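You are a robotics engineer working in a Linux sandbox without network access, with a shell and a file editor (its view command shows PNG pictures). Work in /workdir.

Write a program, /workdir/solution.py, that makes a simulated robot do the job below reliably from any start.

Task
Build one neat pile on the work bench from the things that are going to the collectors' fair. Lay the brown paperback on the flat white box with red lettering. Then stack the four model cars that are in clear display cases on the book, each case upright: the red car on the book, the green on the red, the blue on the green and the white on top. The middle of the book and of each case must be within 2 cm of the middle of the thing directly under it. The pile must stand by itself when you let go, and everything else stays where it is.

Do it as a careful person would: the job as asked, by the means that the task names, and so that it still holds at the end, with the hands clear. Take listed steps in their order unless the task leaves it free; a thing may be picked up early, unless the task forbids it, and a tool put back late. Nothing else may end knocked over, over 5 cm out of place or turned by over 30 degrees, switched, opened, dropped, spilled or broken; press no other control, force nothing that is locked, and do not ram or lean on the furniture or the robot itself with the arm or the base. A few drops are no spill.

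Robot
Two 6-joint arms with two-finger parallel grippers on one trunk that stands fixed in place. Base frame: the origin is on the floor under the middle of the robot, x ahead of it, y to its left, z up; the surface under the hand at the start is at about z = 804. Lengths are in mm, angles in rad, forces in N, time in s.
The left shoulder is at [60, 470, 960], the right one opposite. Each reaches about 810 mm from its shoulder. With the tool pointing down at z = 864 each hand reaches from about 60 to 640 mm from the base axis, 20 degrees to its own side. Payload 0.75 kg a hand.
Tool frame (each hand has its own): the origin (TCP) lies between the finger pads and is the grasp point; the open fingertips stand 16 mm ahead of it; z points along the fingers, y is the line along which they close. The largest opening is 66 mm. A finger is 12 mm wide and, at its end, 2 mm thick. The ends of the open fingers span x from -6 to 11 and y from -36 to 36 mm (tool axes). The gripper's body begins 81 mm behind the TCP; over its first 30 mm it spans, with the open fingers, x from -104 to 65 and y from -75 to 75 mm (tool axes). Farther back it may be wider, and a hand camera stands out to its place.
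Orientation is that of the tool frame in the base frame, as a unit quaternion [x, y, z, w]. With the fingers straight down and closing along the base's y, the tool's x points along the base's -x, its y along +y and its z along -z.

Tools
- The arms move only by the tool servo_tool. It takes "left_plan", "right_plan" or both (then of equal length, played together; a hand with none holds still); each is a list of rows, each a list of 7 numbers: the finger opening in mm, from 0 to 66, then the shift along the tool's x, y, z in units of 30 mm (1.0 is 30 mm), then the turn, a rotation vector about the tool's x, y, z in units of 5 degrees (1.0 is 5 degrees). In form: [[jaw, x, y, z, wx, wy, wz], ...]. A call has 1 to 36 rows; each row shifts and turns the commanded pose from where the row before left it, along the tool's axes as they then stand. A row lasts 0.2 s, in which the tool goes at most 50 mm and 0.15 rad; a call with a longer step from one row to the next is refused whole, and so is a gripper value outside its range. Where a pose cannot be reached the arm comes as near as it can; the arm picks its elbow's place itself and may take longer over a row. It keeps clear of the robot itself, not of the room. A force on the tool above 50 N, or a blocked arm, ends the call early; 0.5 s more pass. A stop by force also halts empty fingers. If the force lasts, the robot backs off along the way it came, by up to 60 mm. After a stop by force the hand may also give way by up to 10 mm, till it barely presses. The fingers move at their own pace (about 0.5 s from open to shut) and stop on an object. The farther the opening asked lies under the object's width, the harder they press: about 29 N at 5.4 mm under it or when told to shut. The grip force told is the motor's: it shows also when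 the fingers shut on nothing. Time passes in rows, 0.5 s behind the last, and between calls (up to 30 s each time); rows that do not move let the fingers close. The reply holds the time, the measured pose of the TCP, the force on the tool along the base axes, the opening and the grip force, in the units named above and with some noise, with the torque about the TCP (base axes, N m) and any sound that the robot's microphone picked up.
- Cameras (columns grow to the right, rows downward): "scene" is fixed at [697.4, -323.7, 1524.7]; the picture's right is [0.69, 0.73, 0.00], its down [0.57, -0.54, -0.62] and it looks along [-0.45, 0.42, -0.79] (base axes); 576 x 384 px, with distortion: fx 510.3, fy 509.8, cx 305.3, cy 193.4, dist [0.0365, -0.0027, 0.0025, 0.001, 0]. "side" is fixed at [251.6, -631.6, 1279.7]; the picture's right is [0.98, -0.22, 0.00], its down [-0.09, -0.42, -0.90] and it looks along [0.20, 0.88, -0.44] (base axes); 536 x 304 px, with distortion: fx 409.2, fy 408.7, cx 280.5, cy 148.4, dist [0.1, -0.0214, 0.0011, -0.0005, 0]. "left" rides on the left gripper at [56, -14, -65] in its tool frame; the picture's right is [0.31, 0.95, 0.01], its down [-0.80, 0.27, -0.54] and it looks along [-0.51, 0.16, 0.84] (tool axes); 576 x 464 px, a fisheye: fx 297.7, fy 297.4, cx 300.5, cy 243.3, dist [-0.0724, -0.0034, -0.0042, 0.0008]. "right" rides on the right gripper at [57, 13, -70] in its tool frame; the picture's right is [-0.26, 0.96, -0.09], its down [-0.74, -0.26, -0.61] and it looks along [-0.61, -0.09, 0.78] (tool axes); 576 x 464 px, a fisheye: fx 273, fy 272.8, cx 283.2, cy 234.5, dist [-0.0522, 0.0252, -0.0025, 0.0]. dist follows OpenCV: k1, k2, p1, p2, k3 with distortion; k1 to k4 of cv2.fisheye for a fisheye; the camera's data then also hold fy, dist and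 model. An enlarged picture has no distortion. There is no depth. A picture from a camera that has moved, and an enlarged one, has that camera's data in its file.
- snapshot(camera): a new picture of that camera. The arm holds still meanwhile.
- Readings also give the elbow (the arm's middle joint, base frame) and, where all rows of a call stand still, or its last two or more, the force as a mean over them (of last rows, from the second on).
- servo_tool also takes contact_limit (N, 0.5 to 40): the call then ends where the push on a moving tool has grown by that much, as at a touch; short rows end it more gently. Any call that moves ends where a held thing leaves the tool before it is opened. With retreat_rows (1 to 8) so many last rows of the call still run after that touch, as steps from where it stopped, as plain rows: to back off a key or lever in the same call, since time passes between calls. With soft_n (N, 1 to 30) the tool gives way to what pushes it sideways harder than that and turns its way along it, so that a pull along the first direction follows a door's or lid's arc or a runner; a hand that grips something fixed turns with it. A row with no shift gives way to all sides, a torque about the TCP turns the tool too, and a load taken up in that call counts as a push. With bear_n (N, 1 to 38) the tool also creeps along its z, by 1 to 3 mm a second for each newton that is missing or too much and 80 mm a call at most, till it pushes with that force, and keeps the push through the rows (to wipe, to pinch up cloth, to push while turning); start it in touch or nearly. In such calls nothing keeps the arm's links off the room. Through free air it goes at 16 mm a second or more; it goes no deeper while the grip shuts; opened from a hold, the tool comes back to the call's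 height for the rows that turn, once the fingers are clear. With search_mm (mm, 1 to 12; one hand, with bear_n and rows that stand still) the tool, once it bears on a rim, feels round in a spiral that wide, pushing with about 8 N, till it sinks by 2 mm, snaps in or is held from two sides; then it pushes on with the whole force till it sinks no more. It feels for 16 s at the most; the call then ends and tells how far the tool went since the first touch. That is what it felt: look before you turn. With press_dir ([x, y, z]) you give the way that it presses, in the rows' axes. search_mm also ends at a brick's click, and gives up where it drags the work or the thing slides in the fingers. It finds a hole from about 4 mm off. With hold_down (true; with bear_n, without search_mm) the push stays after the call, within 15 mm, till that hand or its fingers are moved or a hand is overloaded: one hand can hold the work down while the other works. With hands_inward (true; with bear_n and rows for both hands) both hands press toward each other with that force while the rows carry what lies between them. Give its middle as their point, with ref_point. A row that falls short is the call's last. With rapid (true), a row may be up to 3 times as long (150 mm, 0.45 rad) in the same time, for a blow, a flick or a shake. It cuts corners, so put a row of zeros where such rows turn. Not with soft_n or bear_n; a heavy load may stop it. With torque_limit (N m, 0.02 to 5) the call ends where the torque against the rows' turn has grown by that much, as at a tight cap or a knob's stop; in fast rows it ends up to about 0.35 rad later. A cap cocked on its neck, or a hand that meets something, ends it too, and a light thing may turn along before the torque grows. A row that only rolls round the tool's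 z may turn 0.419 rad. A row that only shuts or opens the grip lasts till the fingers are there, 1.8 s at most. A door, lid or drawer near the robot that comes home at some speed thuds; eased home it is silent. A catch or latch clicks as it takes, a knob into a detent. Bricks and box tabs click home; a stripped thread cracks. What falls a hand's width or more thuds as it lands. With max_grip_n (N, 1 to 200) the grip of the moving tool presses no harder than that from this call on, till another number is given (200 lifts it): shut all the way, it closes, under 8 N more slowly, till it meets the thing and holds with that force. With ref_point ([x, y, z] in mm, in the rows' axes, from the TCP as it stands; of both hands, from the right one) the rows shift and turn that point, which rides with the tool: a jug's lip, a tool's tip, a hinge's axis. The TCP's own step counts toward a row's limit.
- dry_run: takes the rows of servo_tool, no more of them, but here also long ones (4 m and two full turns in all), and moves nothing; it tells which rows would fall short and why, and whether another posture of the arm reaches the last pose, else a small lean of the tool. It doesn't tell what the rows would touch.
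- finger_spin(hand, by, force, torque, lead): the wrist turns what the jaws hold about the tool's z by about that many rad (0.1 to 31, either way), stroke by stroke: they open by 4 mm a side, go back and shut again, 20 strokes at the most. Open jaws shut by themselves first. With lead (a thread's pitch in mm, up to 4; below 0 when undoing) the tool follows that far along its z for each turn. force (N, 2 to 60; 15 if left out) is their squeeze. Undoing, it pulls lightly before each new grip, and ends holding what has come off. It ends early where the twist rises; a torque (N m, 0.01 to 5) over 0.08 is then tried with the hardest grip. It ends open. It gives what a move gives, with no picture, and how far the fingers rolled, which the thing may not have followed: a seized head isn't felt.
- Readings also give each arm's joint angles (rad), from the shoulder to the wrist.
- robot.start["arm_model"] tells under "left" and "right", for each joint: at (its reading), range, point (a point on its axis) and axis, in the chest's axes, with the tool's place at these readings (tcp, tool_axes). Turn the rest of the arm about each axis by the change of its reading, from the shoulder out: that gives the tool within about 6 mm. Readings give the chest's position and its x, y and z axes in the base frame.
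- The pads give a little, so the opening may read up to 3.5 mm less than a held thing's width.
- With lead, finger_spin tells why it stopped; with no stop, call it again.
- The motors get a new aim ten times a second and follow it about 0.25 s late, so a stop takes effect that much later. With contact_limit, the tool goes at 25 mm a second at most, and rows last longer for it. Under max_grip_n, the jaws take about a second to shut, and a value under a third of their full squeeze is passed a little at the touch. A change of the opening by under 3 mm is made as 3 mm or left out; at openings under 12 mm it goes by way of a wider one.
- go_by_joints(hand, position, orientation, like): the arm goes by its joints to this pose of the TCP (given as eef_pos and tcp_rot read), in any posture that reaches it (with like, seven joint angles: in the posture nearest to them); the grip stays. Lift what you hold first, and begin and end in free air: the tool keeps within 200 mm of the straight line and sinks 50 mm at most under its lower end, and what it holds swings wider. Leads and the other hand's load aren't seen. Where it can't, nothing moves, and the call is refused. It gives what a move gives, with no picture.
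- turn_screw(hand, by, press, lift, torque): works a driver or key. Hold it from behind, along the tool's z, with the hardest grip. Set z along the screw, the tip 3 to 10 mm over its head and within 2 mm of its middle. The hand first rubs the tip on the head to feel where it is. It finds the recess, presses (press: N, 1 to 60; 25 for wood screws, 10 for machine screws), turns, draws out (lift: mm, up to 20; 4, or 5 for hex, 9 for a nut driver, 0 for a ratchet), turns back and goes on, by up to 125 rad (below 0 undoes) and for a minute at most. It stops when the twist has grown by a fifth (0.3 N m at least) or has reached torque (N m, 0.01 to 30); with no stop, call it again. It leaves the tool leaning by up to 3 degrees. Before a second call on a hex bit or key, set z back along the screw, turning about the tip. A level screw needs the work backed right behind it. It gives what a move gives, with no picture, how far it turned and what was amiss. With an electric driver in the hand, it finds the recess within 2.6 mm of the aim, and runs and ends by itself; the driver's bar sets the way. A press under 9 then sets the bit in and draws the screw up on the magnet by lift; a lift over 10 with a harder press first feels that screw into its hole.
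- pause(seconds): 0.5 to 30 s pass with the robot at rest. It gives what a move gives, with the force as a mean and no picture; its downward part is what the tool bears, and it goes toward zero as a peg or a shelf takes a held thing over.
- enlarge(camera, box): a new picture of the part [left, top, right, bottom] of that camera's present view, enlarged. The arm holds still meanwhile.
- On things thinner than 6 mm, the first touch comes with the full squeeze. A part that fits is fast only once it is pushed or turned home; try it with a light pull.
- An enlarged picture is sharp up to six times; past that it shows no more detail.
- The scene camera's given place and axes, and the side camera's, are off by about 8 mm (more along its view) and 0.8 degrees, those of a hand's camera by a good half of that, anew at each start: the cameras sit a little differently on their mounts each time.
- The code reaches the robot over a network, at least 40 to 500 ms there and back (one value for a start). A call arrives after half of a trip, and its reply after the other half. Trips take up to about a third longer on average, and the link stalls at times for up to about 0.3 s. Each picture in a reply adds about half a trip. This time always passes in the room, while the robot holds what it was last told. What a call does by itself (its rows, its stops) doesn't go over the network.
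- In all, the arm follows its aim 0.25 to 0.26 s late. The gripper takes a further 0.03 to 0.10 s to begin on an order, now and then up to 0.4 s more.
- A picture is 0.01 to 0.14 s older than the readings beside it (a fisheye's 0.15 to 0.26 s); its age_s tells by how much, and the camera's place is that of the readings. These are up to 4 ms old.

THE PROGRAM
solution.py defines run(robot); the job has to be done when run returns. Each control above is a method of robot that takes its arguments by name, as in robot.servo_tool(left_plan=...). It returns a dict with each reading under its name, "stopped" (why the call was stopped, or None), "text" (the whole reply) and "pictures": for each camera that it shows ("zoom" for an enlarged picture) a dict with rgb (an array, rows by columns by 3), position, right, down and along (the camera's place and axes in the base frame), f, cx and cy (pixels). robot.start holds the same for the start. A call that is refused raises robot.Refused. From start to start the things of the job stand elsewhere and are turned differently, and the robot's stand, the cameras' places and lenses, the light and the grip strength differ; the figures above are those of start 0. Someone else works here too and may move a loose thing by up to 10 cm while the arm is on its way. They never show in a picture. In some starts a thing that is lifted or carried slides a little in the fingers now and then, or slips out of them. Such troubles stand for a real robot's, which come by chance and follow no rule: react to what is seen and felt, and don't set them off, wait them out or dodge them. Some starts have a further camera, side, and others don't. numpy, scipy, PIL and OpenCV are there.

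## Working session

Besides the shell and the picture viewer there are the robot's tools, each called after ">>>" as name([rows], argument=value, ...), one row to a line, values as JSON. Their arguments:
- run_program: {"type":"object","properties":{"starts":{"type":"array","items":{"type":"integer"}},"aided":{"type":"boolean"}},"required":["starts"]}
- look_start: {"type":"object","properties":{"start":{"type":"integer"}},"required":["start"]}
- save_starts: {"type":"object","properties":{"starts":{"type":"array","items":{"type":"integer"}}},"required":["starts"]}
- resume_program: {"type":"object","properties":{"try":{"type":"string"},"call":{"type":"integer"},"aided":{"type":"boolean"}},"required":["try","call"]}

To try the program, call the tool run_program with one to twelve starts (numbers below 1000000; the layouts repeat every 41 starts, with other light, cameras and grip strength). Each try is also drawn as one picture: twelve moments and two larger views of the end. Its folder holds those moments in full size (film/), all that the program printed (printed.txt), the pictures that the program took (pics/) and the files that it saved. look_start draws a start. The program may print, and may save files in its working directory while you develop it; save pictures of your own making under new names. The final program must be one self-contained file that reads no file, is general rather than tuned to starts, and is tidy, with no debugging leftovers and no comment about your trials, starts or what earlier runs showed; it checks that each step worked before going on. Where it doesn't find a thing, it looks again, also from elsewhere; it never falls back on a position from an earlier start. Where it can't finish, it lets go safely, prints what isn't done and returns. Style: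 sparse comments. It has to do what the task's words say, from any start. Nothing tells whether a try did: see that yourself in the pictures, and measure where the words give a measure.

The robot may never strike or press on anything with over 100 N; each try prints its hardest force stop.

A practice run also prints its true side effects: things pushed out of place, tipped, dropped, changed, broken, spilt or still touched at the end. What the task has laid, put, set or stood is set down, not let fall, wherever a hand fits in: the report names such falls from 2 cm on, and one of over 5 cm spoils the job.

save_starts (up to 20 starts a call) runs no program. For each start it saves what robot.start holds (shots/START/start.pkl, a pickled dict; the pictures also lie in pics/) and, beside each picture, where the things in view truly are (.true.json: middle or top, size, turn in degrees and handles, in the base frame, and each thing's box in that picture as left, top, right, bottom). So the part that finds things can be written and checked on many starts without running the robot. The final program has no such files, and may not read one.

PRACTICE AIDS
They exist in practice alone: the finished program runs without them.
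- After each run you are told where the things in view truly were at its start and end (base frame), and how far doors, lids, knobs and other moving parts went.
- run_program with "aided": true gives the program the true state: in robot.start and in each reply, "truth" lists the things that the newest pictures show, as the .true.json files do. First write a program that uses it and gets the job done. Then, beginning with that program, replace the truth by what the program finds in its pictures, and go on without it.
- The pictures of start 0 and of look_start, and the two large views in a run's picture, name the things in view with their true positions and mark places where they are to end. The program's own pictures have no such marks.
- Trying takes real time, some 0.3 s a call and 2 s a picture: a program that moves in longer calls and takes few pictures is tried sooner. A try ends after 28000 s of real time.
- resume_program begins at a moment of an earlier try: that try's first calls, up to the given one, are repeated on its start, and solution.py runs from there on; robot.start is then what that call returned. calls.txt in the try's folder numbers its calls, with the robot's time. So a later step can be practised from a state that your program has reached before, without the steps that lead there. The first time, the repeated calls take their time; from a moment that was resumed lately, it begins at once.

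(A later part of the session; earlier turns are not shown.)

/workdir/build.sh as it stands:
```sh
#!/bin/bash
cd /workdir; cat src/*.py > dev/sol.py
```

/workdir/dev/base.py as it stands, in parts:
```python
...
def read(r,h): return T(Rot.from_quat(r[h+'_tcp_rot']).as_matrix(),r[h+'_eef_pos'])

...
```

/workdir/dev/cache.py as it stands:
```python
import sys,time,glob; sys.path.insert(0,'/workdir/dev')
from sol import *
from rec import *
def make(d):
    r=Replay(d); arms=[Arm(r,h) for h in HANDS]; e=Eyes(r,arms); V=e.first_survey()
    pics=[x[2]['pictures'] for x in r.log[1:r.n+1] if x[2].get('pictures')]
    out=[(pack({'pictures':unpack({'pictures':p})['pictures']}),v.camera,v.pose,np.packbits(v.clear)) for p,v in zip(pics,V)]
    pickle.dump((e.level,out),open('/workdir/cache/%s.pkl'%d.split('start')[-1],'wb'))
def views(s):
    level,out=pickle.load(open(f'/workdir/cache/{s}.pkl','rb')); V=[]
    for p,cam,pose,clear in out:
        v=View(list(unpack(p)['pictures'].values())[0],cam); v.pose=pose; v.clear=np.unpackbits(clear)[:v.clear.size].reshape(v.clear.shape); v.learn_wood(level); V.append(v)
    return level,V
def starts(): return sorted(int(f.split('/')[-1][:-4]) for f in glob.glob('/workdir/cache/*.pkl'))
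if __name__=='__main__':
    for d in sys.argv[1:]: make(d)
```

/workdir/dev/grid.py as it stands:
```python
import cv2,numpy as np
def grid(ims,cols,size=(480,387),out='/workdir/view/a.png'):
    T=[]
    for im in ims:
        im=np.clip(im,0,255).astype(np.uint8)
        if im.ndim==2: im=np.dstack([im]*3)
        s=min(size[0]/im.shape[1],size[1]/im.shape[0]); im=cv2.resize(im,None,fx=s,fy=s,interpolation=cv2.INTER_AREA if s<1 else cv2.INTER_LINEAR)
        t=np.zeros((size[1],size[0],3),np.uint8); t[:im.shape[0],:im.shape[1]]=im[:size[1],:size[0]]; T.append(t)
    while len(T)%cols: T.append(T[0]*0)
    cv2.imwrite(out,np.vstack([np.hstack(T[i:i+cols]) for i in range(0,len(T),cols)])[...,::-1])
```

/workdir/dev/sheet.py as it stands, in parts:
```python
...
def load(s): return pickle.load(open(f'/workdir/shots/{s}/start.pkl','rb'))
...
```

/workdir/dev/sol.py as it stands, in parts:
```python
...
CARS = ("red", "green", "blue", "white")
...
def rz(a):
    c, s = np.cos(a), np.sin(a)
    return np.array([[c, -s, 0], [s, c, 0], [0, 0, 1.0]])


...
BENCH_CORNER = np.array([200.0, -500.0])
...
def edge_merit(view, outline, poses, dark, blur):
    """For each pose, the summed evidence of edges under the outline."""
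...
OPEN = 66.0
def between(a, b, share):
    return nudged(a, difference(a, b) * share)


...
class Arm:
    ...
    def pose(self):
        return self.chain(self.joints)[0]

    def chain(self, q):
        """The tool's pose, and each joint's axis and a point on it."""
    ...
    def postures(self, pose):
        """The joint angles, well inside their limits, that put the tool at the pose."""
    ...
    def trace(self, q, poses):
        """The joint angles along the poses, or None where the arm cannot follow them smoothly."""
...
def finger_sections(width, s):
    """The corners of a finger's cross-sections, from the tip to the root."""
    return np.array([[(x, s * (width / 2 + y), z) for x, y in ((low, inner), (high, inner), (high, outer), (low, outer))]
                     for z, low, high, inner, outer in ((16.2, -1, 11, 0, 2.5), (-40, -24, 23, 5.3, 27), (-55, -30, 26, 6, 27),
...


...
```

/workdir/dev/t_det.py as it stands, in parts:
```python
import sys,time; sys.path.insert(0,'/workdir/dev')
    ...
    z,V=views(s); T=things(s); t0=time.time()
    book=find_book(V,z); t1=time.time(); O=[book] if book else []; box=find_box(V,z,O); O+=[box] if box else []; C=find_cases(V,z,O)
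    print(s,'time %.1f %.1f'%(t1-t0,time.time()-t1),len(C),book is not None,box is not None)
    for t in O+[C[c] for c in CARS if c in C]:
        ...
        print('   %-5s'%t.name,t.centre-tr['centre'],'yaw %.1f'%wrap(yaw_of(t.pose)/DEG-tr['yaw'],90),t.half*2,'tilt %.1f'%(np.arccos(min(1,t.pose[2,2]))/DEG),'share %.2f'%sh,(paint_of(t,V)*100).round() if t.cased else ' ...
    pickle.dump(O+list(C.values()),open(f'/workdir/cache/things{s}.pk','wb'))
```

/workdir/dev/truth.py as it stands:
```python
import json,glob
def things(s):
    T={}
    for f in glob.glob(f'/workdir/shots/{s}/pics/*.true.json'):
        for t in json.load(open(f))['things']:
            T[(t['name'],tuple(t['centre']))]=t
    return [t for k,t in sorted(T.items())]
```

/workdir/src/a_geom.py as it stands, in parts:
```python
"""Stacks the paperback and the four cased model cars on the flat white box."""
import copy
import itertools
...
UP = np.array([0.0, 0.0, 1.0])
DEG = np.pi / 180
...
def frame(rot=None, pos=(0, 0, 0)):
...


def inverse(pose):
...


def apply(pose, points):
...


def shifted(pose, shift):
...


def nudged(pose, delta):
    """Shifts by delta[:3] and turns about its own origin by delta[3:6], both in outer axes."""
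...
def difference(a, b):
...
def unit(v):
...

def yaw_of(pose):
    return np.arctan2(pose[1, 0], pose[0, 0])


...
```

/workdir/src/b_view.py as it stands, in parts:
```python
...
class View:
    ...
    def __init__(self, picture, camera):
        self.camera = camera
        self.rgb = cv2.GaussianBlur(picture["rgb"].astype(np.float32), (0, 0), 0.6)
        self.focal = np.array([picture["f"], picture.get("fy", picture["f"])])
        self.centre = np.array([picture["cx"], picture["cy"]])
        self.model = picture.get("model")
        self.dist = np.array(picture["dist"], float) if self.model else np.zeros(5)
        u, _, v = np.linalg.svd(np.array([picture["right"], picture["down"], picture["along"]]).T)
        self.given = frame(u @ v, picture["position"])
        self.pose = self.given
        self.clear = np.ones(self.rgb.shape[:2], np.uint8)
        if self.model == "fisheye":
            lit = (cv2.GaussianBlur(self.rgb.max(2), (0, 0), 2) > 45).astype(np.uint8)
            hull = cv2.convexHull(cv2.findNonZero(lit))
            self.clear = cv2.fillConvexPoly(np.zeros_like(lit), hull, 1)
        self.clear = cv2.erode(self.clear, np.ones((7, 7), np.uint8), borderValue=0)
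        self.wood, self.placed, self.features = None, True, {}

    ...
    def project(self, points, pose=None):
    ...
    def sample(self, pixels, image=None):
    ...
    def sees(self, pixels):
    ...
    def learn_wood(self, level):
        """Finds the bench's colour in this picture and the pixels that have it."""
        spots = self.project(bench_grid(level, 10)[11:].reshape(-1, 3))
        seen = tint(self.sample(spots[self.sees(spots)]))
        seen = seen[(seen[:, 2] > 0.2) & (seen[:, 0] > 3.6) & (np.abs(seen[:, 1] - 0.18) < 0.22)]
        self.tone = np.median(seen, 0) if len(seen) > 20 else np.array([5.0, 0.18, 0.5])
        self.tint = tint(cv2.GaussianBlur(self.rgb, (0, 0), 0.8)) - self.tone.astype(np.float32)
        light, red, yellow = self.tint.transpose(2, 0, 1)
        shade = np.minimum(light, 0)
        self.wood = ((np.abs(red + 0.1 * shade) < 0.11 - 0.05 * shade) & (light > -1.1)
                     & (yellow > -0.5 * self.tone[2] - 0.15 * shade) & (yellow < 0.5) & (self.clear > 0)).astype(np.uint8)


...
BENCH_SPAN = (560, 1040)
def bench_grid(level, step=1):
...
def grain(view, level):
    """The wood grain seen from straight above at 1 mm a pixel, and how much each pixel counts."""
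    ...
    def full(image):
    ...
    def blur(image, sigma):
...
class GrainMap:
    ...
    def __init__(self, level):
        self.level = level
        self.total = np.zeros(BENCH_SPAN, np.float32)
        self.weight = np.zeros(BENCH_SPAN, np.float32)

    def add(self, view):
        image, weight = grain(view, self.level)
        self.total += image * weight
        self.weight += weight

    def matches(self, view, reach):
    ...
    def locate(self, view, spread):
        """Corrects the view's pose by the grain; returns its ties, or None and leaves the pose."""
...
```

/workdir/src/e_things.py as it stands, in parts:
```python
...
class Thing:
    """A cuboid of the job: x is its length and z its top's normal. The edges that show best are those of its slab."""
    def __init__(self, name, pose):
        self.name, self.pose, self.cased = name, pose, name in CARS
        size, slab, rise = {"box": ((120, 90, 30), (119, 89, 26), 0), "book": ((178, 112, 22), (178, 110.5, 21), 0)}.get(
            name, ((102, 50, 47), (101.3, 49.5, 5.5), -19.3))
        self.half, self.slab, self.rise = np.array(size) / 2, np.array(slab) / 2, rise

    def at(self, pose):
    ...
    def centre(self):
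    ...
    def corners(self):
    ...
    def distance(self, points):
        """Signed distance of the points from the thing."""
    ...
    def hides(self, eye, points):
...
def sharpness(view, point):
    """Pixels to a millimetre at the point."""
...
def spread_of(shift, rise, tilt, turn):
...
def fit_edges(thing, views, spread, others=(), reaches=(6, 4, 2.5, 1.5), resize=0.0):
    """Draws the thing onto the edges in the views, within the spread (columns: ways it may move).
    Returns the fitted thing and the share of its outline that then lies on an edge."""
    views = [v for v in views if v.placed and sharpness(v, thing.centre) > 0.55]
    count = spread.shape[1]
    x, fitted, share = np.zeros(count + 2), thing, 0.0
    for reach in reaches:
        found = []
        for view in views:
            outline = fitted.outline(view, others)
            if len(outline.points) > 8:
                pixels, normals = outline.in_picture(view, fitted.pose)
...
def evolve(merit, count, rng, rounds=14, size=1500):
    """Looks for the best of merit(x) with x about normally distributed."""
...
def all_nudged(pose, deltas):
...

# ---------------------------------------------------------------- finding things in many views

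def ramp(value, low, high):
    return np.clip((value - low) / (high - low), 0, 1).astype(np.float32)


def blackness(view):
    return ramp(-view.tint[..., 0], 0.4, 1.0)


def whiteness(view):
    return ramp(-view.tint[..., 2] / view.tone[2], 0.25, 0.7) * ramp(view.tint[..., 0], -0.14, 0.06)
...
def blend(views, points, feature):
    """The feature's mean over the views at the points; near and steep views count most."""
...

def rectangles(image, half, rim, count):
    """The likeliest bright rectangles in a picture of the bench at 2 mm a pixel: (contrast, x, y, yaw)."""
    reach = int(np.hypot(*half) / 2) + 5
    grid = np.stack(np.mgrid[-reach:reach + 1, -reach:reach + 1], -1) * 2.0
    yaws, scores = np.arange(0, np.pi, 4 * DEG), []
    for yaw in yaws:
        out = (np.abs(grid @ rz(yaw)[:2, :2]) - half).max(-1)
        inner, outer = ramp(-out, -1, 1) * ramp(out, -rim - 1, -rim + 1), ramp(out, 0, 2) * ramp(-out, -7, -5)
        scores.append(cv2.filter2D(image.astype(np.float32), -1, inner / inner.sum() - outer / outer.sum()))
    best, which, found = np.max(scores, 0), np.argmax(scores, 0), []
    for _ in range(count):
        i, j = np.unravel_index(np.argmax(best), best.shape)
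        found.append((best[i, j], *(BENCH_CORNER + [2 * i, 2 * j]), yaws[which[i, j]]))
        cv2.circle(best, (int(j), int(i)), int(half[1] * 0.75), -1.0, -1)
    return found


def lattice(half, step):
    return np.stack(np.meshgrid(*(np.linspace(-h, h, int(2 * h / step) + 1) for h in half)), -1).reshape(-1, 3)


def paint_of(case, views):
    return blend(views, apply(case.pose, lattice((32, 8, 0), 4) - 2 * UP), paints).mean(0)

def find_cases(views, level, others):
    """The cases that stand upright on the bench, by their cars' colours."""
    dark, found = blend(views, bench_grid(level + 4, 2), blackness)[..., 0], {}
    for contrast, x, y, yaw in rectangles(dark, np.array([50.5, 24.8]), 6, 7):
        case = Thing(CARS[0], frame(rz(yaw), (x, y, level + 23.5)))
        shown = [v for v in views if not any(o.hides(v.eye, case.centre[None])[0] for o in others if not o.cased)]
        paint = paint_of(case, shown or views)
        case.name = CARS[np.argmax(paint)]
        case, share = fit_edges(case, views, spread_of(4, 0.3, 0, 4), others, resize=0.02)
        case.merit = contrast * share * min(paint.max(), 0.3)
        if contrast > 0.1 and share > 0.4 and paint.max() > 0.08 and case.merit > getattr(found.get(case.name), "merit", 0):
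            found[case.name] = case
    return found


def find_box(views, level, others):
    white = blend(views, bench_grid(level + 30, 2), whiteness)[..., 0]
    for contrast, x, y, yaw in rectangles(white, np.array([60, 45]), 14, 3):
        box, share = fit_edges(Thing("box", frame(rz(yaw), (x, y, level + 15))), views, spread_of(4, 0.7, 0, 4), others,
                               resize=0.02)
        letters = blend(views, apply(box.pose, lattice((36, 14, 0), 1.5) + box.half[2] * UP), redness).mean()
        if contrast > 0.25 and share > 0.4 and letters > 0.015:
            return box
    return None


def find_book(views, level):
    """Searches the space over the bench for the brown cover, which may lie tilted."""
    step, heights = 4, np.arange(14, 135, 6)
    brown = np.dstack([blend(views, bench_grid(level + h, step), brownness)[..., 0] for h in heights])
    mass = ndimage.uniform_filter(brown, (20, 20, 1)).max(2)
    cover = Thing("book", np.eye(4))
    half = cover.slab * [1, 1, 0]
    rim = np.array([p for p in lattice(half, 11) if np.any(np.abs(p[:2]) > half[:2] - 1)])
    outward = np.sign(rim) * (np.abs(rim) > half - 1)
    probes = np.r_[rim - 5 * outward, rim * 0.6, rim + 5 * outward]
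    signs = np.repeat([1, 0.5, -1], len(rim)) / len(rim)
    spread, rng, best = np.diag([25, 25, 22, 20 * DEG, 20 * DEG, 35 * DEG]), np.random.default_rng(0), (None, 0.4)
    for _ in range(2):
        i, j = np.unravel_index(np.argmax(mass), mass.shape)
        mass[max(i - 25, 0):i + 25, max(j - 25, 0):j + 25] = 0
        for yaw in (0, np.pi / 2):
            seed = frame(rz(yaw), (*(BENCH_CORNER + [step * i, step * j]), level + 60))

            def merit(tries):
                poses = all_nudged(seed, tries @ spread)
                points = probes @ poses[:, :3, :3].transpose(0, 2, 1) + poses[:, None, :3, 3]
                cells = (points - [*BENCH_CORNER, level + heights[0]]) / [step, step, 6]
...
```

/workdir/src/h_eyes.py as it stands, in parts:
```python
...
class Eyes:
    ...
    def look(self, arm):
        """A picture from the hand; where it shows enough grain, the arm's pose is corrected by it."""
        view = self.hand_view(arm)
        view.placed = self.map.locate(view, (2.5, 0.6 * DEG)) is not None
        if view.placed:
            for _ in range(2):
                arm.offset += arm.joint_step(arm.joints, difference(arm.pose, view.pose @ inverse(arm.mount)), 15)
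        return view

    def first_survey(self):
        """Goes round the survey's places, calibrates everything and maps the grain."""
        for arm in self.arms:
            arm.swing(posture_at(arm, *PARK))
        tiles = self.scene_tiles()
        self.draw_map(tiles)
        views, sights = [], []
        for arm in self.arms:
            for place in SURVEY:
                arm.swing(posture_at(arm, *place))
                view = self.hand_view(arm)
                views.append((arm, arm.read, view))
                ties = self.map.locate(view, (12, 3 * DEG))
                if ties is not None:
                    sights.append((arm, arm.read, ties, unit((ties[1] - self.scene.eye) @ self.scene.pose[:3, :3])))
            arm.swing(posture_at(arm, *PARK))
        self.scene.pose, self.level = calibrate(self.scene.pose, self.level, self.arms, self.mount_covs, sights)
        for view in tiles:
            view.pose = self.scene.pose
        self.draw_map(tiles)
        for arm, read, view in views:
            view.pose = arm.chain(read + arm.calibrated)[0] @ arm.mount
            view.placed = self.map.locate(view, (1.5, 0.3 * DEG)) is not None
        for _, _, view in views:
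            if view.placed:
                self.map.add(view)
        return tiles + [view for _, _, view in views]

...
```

View /workdir/view/a.png

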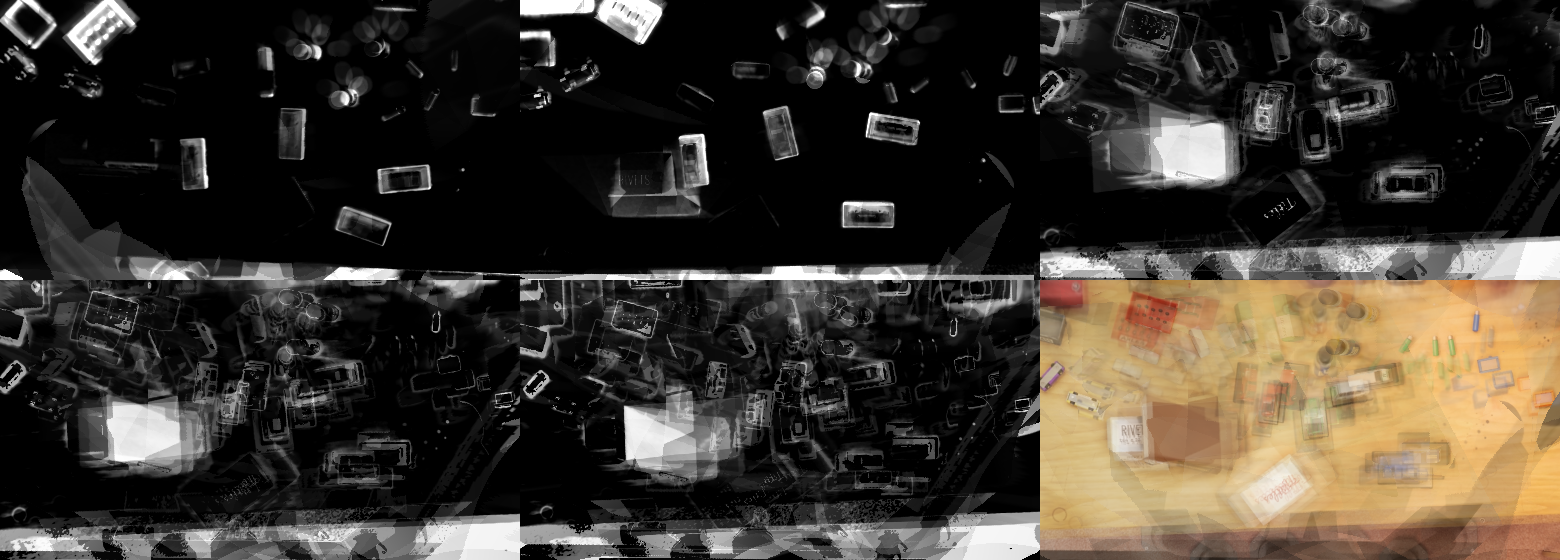

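```bash
cd /workdir; python3 - <<'E'
p='/workdir/src/e_things.py'; s=open(p).read()
s=s.replace('''def rectangles(image, half, rim, count):
    """The likeliest bright rectangles in a picture of the bench at 2 mm a pixel: (contrast, x, y, yaw)."""
''','''class Bench:
    """The bench's top: its height and its near edge."""

    def __init__(self, views, level):
        self.level = level
        along = np.arange(-400.0, 400, 8)
        lines = np.array(list(itertools.product(np.arange(170.0, 360, 2), np.arange(-0.26, 0.26, 0.004))))
        image = blend(views, bench_grid(level, 2) - [40, 0, 0], colours)
        step = np.linalg.norm(image[2:] - image[:-2], axis=2)
        rows = (lines[:, :1] + lines[:, 1:] * along - BENCH_CORNER[0] + 38) / 2
        columns = np.broadcast_to((along - BENCH_CORNER[1]) / 2, rows.shape)
        self.edge, self.slant = lines[np.argmax(np.sqrt(ndimage.map_coordinates(step, [rows, columns], order=1)).sum(1))]

    def inset(self, points):
        """How far the points lie behind the near edge."""
        return (points[..., 0] - self.edge - self.slant * points[..., 1]) / np.hypot(1, self.slant)

    def work_zone(self, step):
        grid = bench_grid(self.level, step)
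        return (self.inset(grid) > 10) & (grid[..., 0] < 720) & (np.abs(grid[..., 1] - 20) < 490)


def rectangles(image, zone, half, rim, count):
    """The likeliest bright rectangles in a picture of the bench at 2 mm a pixel: (contrast, x, y, yaw)."""
''')
s=s.replace("best, which, found = np.max(scores, 0), np.argmax(scores, 0), []","best, which, found = np.max(scores, 0) * zone, np.argmax(scores, 0), []")
s=s.replace('''def blackness(view):''','''def colours(view):
    return view.tint * [1, 2, 2]


def blackness(view):''')
s=s.replace('''def find_cases(views, level, others):
    """The cases that stand upright on the bench, by their cars' colours."""
    dark, found = blend(views, bench_grid(level + 4, 2), blackness)[..., 0], {}
    for contrast, x, y, yaw in rectangles(dark, np.array([50.5, 24.8]), 6, 7):
        case = Thing(CARS[0], frame(rz(yaw), (x, y, level + 23.5)))''','''def find_cases(views, bench, others):
    """The cases that stand upright on the bench, by their cars' colours."""
    dark, found = blend(views, bench_grid(bench.level + 4, 2), blackness)[..., 0], {}
    for contrast, x, y, yaw in rectangles(dark, bench.work_zone(2), np.array([50.5, 24.8]), 6, 10):
        case = Thing(CARS[0], frame(rz(yaw), (x, y, bench.level + 23.5)))''')
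s=s.replace('''def find_box(views, level, others):
    white = blend(views, bench_grid(level + 30, 2), whiteness)[..., 0]
    for contrast, x, y, yaw in rectangles(white, np.array([60, 45]), 14, 3):
        box, share = fit_edges(Thing("box", frame(rz(yaw), (x, y, level + 15))), views, spread_of(4, 0.7, 0, 4), others,
                               resize=0.02)''','''def find_box(views, bench, others):
    white = blend(views, bench_grid(bench.level + 30, 2), whiteness)[..., 0]
    for contrast, x, y, yaw in rectangles(white, bench.work_zone(2), np.array([60, 45]), 14, 3):
        box = Thing("box", frame(rz(yaw), (x, y, bench.level + 15)))
        box, share = fit_edges(box, views, spread_of(4, 0.7, 0, 4), others, resize=0.02)''')
s=s.replace('''def find_book(views, level):''','''def find_book(views, bench):''')
s=s.replace('''    step, heights = 4, np.arange(14, 135, 6)
''','''    step, heights, level = 4, np.arange(14, 135, 6), bench.level
''')
s=s.replace("mass = ndimage.uniform_filter(brown, (20, 20, 1)).max(2)","mass = ndimage.uniform_filter(brown * bench.work_zone(step)[..., None], (20, 20, 1), mode=\"constant\").max(2)")
s=s.replace("for _ in range(2):\n        i, j = np.unravel_index(np.argmax(mass)","for _ in range(3):\n        i, j = np.unravel_index(np.argmax(mass)")
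s=s.replace('(119, 89, 26)','(120, 90, 26)')
open(p,'w').write(s)
p='/workdir/dev/t_det.py'; s=open(p).read()
s=s.replace("book=find_book(V,z)","B=Bench(V,z); book=find_book(V,B)").replace("find_box(V,z,O)","find_box(V,B,O)").replace("find_cases(V,z,O)","find_cases(V,B,O)").replace("box is not None)","box is not None,B.edge,round(B.slant,3))")
s=s.replace("pickle.dump(O+list(C.values())","pickle.dump((B,O+list(C.values()))")
open(p,'w').write(s)
E
./build.sh; export OMP_NUM_THREADS=1 OPENBLAS_NUM_THREADS=1; python3 dev/t_det.py 1 2 4 5 11 14 > /tmp/a & python3 dev/t_det.py 16 23 27 33 35 40 > /tmp/b; wait; cat /tmp/a /tmp/b | grep -E "time|book"
cat > dev/t_free.py <<'E'
import sys,time; sys.path.insert(0,'/workdir/dev')
from cache import *
from grid import grid
ims=[]
for s in map(int,sys.argv[1:]):
    z,V=views(s); B,O=pickle.load(open(f'/workdir/cache/things{s}.pk','rb'))
    P=bench_grid(z,2); n=0; m=0
    for v in V:
        px=v.project(P); d=P-v.eye; r=np.linalg.norm(d,axis=-1); ok=v.sees(px)&(v.focal[0]/r>0.5)&(-d[...,2]/r>0.4)
        for o in O:
            if not o.cased: ok&=~o.hides(v.eye,P.reshape(-1,3)).reshape(ok.shape)
        n=n+ok*v.sample(px,v.wood); m=m+ok
    im=np.dstack([(n==0)*255,np.minimum(n,3)*60,(m==0)*255]).astype(np.uint8); im[np.abs(B.inset(P))<1.5]=255
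    for o in O: im[np.abs(o.distance(P*[1,1,0]+[0,0,o.centre[2]]))<1]=(255,255,0)
    ims.append(im[::-1,::-1])
grid(ims,3,(624,336))
E
python3 dev/t_free.py 1 2 4 5 11 14 16 23 27 33 35 40
```

```text
1 time 1.6 1.9 4 True True 278.0 0.08
   book  [ 8.4  2.1 -5.2] yaw 0.3 [176.6 111.9  22. ] tilt 23.7 share 0.87 
2 time 1.6 1.6 4 True True 208.0 -0.036
   book  [-1.8  1.1 -2.3] yaw 20.5 [178.  112.3  22. ] tilt 0.3 share 0.87 
4 time 1.4 1.6 4 True True 198.0 -0.008
   book  [-4.2  3.4 -4.3] yaw 0.2 [179.1 113.5  22. ] tilt 18.6 share 0.92 
5 time 1.5 1.8 4 True True 292.0 0.108
   book  [ 4.3  6.  -2.9] yaw 0.7 [178.5 112.7  22. ] tilt 4.7 share 0.88 
11 time 1.4 1.7 4 True True 262.0 -0.036
   book  [ 2.  -1.2 -2.4] yaw -1.0 [177.9 112.6  22. ] tilt 23.1 share 0.88 
14 time 1.5 1.6 4 True True 200.0 0.004
   book  [ 7.5 -2.1 -2.4] yaw -0.5 [178.8 112.8  22. ] tilt 0.1 share 0.88 
16 time 1.7 2.0 4 True True 206.0 0.0
   book  [ 5.5  1.3 -2.1] yaw 1.3 [178.4 111.9  22. ] tilt 0.3 share 0.83 
23 time 1.5 1.6 4 True True 230.0 0.048
   book  [7.7 1.4 0.8] yaw -0.0 [178.3 112.2  22. ] tilt 0.1 share 0.92 
27 time 1.5 1.7 4 True True 260.0 0.096
   book  [ 7.6 -5.9 -2. ] yaw -0.5 [178.6 113.3  22. ] tilt 0.5 share 0.86 
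33 time 1.6 1.9 4 True True 202.0 0.0
   book  [-2.6  1.  -4.5] yaw -0.1 [177.8 111.4  22. ] tilt 0.2 share 0.90 
35 time 1.6 1.9 4 True True 198.0 -0.012
   book  [-3.4  6.9 -8. ] yaw 0.1 [178.9 112.7  22. ] tilt 0.3 share 0.87 
40 time 1.6 1.8 4 True True 222.0 -0.02
   book  [3.8 1.6 0.1] yaw 0.2 [178.  113.1  22. ] tilt 51.1 share 0.88 
```

View /workdir/view/a.png

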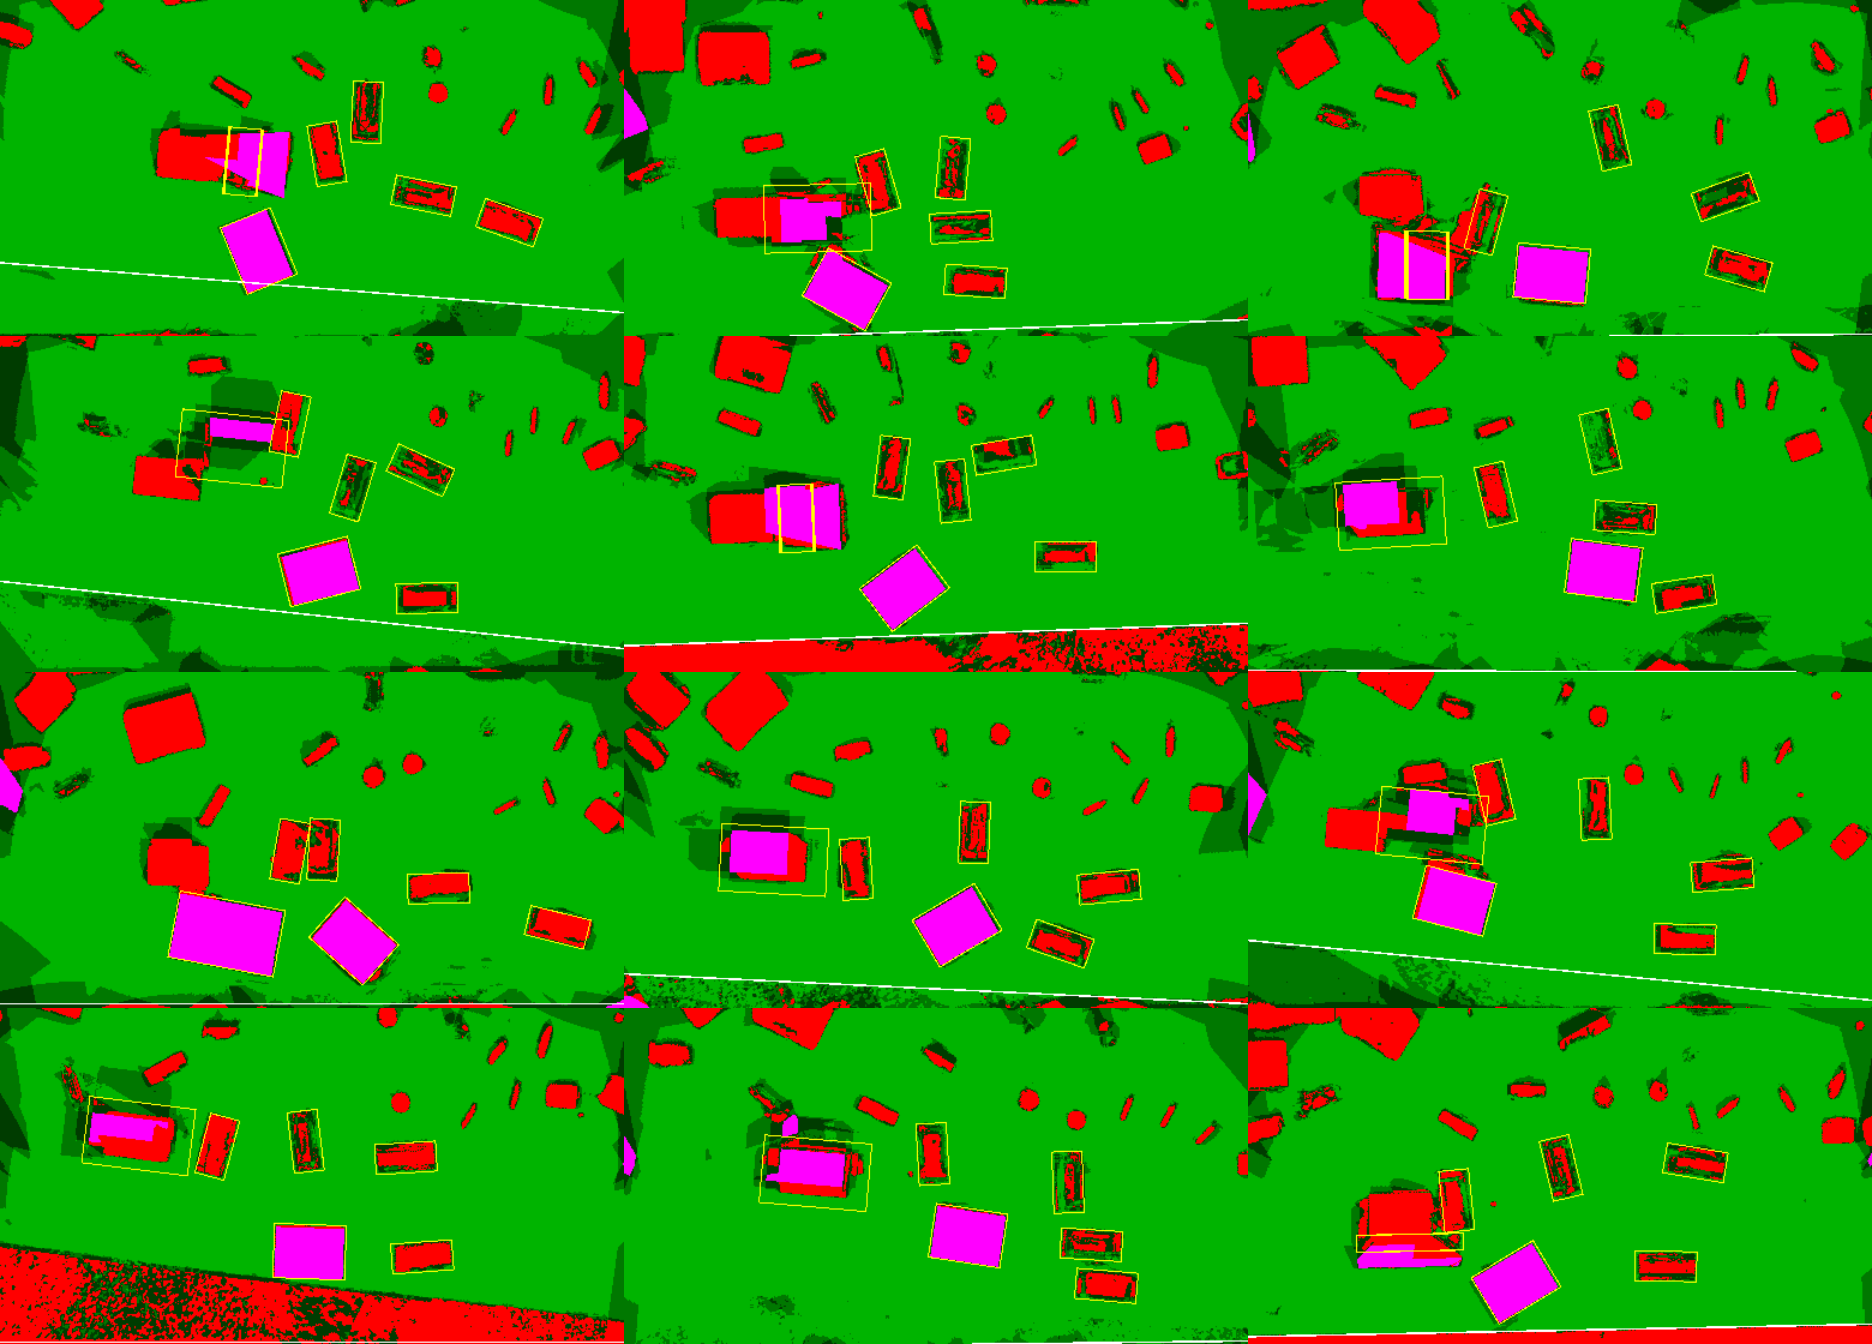

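```bash
cd /workdir; python3 - <<'E'
p='/workdir/src/b_view.py'; s=open(p).read()
s=s.replace('''        self.total = np.zeros(BENCH_SPAN, np.float32)
        self.weight = np.zeros(BENCH_SPAN, np.float32)

    def add(self, view):
        image, weight = grain(view, self.level)
        self.total += image * weight
        self.weight += weight
''','''        self.total, self.weight, self.agreed, self.pairs = np.zeros((4, *BENCH_SPAN), np.float32)

    def add(self, view):
        image, weight = grain(view, self.level)
        self.agreed += image * weight * self.total
        self.pairs += weight * self.weight
        self.total += image * weight
        self.weight += weight

    def agreement(self):
        """Near 1 where the views show the same grain, which they do only on the bench's top."""
        return ramp(cv2.blur(self.agreed / (self.pairs + 1e-3), (5, 41)), 0.05, 0.3)
''')
s=s.replace("& (yellow < 0.5) & (self.clear > 0))","& (yellow < 0.27 - 0.35 * shade) & (self.clear > 0))")
s=s.replace("self.wood, self.placed, self.features = None, True, {}","self.wood, self.features = None, {}")
open(p,'w').write(s)
p='/workdir/src/a_geom.py'; s=open(p).read()
s=s.replace('''def yaw_of(pose):''','''def ramp(value, low, high):
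    return np.clip((value - low) / (high - low), 0, 1).astype(np.float32)


def lattice(half, step):
    return np.stack(np.meshgrid(*(np.linspace(-h, h, int(np.ceil(2 * h / step)) + 1) for h in half)), -1).reshape(-1, 3)


def yaw_of(pose):''')
open(p,'w').write(s)
p='/workdir/src/e_things.py'; s=open(p).read()
s=s.replace('''def ramp(value, low, high):
    return np.clip((value - low) / (high - low), 0, 1).astype(np.float32)


''','')
s=s.replace('''def lattice(half, step):
    return np.stack(np.meshgrid(*(np.linspace(-h, h, int(2 * h / step) + 1) for h in half)), -1).reshape(-1, 3)


''','')
a=s.index("    def __init__(self, views, level):\n        self.level = level\n        along"); b=s.index("    def inset(self")
s=s[:a]+'''    def __init__(self, views, grain_map):
        self.level = grain_map.level
        along = np.arange(-400.0, 400, 8)
        lines = np.array(list(itertools.product(np.arange(170.0, 360, 2), np.arange(-0.26, 0.26, 0.004))))
        cells = np.stack(np.broadcast_arrays(lines[:, :1] + lines[:, 1:] * along, along)) - BENCH_CORNER[:, None, None]
        image = blend(views, bench_grid(self.level, 2) - [40, 0, 0], colours)
        step = ramp(np.linalg.norm(image[2:] - image[:-2], axis=2), 0, 0.15)
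        merit = 5 * ndimage.map_coordinates(step, (cells + [[[38]], [[0]]]) / 2, order=1)
        wood = np.cumsum(grain_map.agreement() - 0.4, 0)
        merit -= 0.5 * ndimage.map_coordinates(wood, cells + [[[8]], [[0]]], order=1)
        self.edge, self.slant = lines[np.argmax(merit.sum(1))]

'''+s[b:]
s=s.replace("views = [v for v in views if v.placed and sharpness(v, thing.centre) > 0.55]","views = [v for v in views if sharpness(v, thing.centre) > 0.55]")
s=s.replace('''# ---------------------------------------------------------------- finding things in many views
''','''def track(thing, views, spread, others=()):
    """Like fit_edges, for a thing that may lie well away from where it is thought to be."""
    outlines = [(view, thing.outline(view, others, 6)) for view in views]
    outlines = [(view, outline) for view, outline in outlines if len(outline.points) > 5]
    count = sum(len(outline.points) for _, outline in outlines)
    if not count:
        return thing, 0.0

    def merit(tries):
        poses = np.r_[[thing.pose], all_nudged(thing.pose, tries @ spread.T)]
        edges = sum(edge_merit(view, outline, poses, thing.cased, np.clip(sharpness(view, thing.centre), 1.2, 3.0))
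                    for view, outline in outlines)
        return edges[1:] / count - 0.004 * (tries ** 2).sum(1)

    found = thing.at(nudged(thing.pose, spread @ evolve(merit, spread.shape[1], np.random.default_rng(0), 9, 500)))
    return max(fit_edges(thing, views, spread, others), fit_edges(found, views, spread, others, (3, 2, 1.5)),
               key=lambda fit: fit[1])


# ---------------------------------------------------------------- finding things in many views
''')
open(p,'w').write(s)
p='/workdir/src/h_eyes.py'; s=open(p).read()
s=s.replace('''        view.placed = self.map.locate(view, (2.5, 0.6 * DEG)) is not None
        if view.placed:''','''        if self.map.locate(view, (2.5, 0.6 * DEG)) is not None:''')
s=s.replace('''            view.placed = self.map.locate(view, (1.5, 0.3 * DEG)) is not None
        for _, _, view in views:
            if view.placed:
                self.map.add(view)
''','''        for view in [view for _, _, view in views if self.map.locate(view, (1.5, 0.3 * DEG)) is not None]:
            self.map.add(view)
''')
open(p,'w').write(s)
p='/workdir/dev/t_det.py'; s=open(p).read()
s=s.replace("B=Bench(V,z);","M=GrainMap(z); [M.add(v) for v in V]; B=Bench(V,M);")
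open(p,'w').write(s)
E
cat > src/f_world.py <<'E'
# ---------------------------------------------------------------- room to move

CLUTTER_HEIGHT = 57.0
PLATE_FRONT, PLATE_TOP = 150.0, 836.0
HAND_BLOCKS = (((-23, -75, -108), (21, 75, -81)), ((21, -16, -118), (65, 16, -92)), ((40, -26, -92), (66, 26, -58)),
               ((-36, -26, -150), (26, 26, -108)), ((-104, -26, -150), (-36, 26, -106)), ((-32, -32, -232), (32, 32, -150)))


def skin(half, step):
    points = lattice(half, step)
    return points[np.any(np.abs(points) > np.array(half) - 0.1, 1)]


@functools.lru_cache(maxsize=None)
def hand_points(jaw):
    """Points on the hand's surface, each with the room that it needs."""
    parts = [skin(np.subtract(high, low) / 2, 16) + np.add(high, low) / 2 for low, high in HAND_BLOCKS]
    for s in (1, -1):
        sections = finger_sections(jaw, s)
        sections = np.concatenate([sections, (sections + np.roll(sections, 1, 1)) / 2], 1)
        parts += [np.linspace(a, b, n, endpoint=False).reshape(-1, 3) for a, b, n in zip(sections, sections[1:], (12, 2, 3))]
    points = np.concatenate(parts)
    return np.c_[points, np.interp(-points[:, 2], (10, 81, 200), (1.5, 6, 10))]


def load_points(thing, grip, room):
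    """The same for a held thing; grip is the tool's pose in the thing's axes."""
    points = apply(inverse(grip), skin(thing.half, 16))
    return np.c_[points, np.full(len(points), room)]


def above(across, height):
    """Distance from a block, given the distance from its footprint and the height over its top."""
    return np.hypot(np.maximum(across, 0), np.maximum(height, 0)) + np.minimum(np.maximum(across, height), 0)


class World:
    """The things of the job, and the rest as blocks wherever the bench's bare wood was not seen."""

    def __init__(self, bench, things, views):
        self.bench, self.things = bench, things
        grid = bench_grid(bench.level, 2)
        points = grid.reshape(-1, 3)
        bare, seen = np.zeros((2, len(points)))
        for view in views:
            pixels, ray = view.project(points), points - view.eye
            span = np.linalg.norm(ray, axis=1)
            good = view.sees(pixels) & (view.focal[0] / span > 0.5) & (-ray[:, 2] / span > 0.3)
            for thing in things.values():
                if not thing.cased:
                    good &= ~thing.hides(view.eye, points)
            bare += good * view.sample(pixels, view.wood)
            seen += good
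        height = np.where((bare >= np.clip(seen // 2, 1, 2)) | (bench.inset(points) < 6), 0, CLUTTER_HEIGHT)
        for thing in things.values():
            height[thing.distance(points + 6 * UP) < 5] = 0
        if "book" in things:
            book = things["book"]
            under = (book.centre - points) @ book.pose[:3, 2] / book.pose[2, 2] - book.half[2] / book.pose[2, 2]
            covered = book.distance(points + under[:, None] * UP) < 4
            height[covered] = np.minimum(height, np.where(under > 8, under, 0))[covered]
        height = height.reshape(grid.shape[:2])
        blocked = ndimage.binary_opening(height > 0, np.ones((4, 4)))
        outside, nearest = ndimage.distance_transform_edt(~blocked, 2, return_indices=True)
        self.across = np.where(blocked, 1 - ndimage.distance_transform_edt(blocked, 2), outside - 1)
        self.height = height[tuple(nearest)] + bench.level

    def clearance(self, points, without=()):
        z = points[..., 2]
        cells = np.clip((points[..., :2] - BENCH_CORNER) / 2 + 0.5, 0, np.subtract(self.across.shape, 1)).astype(int)
        cells = cells[..., 0], cells[..., 1]
        room = [above(self.across[cells], z - self.height[cells]), above(-self.bench.inset(points) - 8, z - self.bench.level),
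                above(points[..., 0] - PLATE_FRONT, z - PLATE_TOP)]
        return np.min(room + [thing.distance(points) for name, thing in self.things.items() if name not in without], 0)

    def gap(self, poses, points, without=()):
        """The least room to spare for the tool's points over the poses."""
        poses = np.reshape(poses, (-1, 4, 4))
        placed = points[:, :3] @ poses[:, :3, :3].transpose(0, 2, 1) + poses[:, None, :3, 3]
        return (self.clearance(placed, without) - points[:, 3]).min()


def self_gap(arm, q):
    """The hand's room to spare from its own arm and the robot's post."""
    pose, _, (shoulder, _, elbow, wrist, _, _) = arm.chain(q)
    points = apply(pose, hand_points(OPEN)[:, :3][hand_points(OPEN)[:, 2] > -151][::3])
    room = []
    for a, b, radius in ((elbow, wrist + 40 * unit(elbow - wrist), 30), (shoulder, elbow, 60),
                         (shoulder - 130 * UP, shoulder, 110), (800 * UP, 1600 * UP, 80)):
        share = np.clip((points - a) @ (b - a) / np.sum((b - a) ** 2), 0, 1)
        room.append(np.linalg.norm(points - a - share[:, None] * (b - a), axis=1).min() - radius)
    return min(room)


def steady(arm, path):
    """Whether the joint path keeps off the wrist's singularity and the robot itself."""
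    return path is not None and all(abs(q[4]) > 0.2 for q in path) and all(self_gap(arm, q) > 0 for q in path[::3] + path[-1:])


def through(poses, step=25):
    """Evenly spaced poses along straight legs, the first left out."""
    out = []
    for a, b in zip(poses, poses[1:]):
        gap = difference(a, b)
        count = int(max(np.linalg.norm(gap[:3]), 200 * np.linalg.norm(gap[3:])) / step) + 1
        out += [nudged(a, gap * t) for t in np.arange(1, count + 1) / count]
    return out


def joint_route(world, arm, start, goal):
    """Postures by which the empty hand gets to the goal well clear of everything, or None."""
    points = hand_points(OPEN)

    def room(a, b):
        path = np.linspace(a, b, int(np.abs(a - b).max() / 0.08) + 2)
        if min(self_gap(arm, q) for q in path[::2]) < -5:
            return -np.inf
        return world.gap([arm.chain(q)[0] for q in path], points)

    wanted = min(25, room(start, start) - 3, room(goal, goal) - 3)
    if room(start, goal) > wanted:
        return [goal]
    rng = np.random.default_rng(0)
    vias = between_joints(start, goal, rng.random((300, 1))) + rng.normal(size=(300, 6)) * [0.25, 0.25, 0.25, 0.5, 0.5, 0.5]
    vias = np.clip(vias - [0, 0.25, 0, 0, 0, 0], *arm.limits)
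    for via in sorted(vias, key=lambda q: np.linalg.norm(q - start) + np.linalg.norm(q - goal)):
        if abs(via[4]) > 0.2 and arm.postures(arm.chain(via)[0]) and min(room(start, via), room(via, goal)) > wanted:
            return [via, goal]
    return None


def between_joints(a, b, share):
    return a + (b - a) * share


def carry_route(world, arm, q, goal, points, without):
    """Straight legs from the posture to the goal that keep the load clear: (poses, the last posture) or None."""
    start = arm.chain(q)[0]
    top = max(start[2, 3], goal[2, 3])
    for lift, early, pull in itertools.product((0, 35, 70), (0.35, 0.0), (0, 60)):
        legs = [start]
        for share in (early, 1 - early):
            via = between(start, goal, share)
            inward = unit(arm.shoulder - via[:3, 3]) * [1, 1, 0]
            legs.append(shifted(via, (top + lift - via[2, 3]) * UP + pull * inward))
        legs.append(goal)
        poses = through(legs)
        path = arm.trace(q, poses)
        if steady(arm, path) and world.gap(poses, points, without) > 0:
            return legs[1:], path[-1]
    return None


E
sed -i 's/^import copy$/import copy\nimport functools/' src/a_geom.py
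./build.sh; export OMP_NUM_THREADS=1 OPENBLAS_NUM_THREADS=1; python3 dev/t_det.py 1 2 4 5 11 14 > /tmp/a & python3 dev/t_det.py 16 23 27 33 35 40 > /tmp/b; wait; cat /tmp/a /tmp/b | grep -E "time"
cat > dev/t_free.py <<'E'
import sys,time; sys.path.insert(0,'/workdir/dev')
from cache import *
from grid import grid
ims=[]
for s in map(int,sys.argv[1:]):
    z,V=views(s); B,O=pickle.load(open(f'/workdir/cache/things{s}.pk','rb'))
    W=World(B,{o.name:o for o in O},V); P=bench_grid(z,2)
    pickle.dump(W,open(f'/workdir/cache/world{s}.pk','wb'))
    im=blend(V,P,lambda v:v.rgb)*0.8; im[W.across<0]=np.c_[W.height[W.across<0]*0+255,(57-W.height[W.across<0]+z)*4,W.height[W.across<0]*0]; im[np.abs(B.inset(P))<1]=255
    for o in O: cv2.polylines(im,[cv2.convexHull(((o.corners[:,1::-1]-BENCH_CORNER[::-1])/2).round().astype(np.int32))],True,(0,0,255))
    ims.append(im[::-1,::-1])
grid(ims,3,(624,336))
E
python3 dev/t_free.py 1 2 4 5 11 14 16 23 27 33 35 40
```

```text
1 time 2.7 1.8 4 True True 262.0 0.124
2 time 2.6 1.7 4 True True 188.0 0.012
4 time 2.4 1.7 4 True True 210.0 0.076
5 time 2.5 1.7 4 True True 266.0 0.104
11 time 2.5 1.8 4 True True 242.0 -0.024
14 time 2.5 1.8 4 True True 254.0 -0.068
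16 time 2.8 1.8 4 True True 206.0 0.004
23 time 2.4 1.7 4 True True 196.0 0.0
27 time 2.5 1.7 4 True True 232.0 0.1
33 time 2.7 1.9 4 True True 300.0 0.128
35 time 2.8 2.0 4 True True 250.0 0.124
40 time 2.7 2.0 4 True True 206.0 0.0
```

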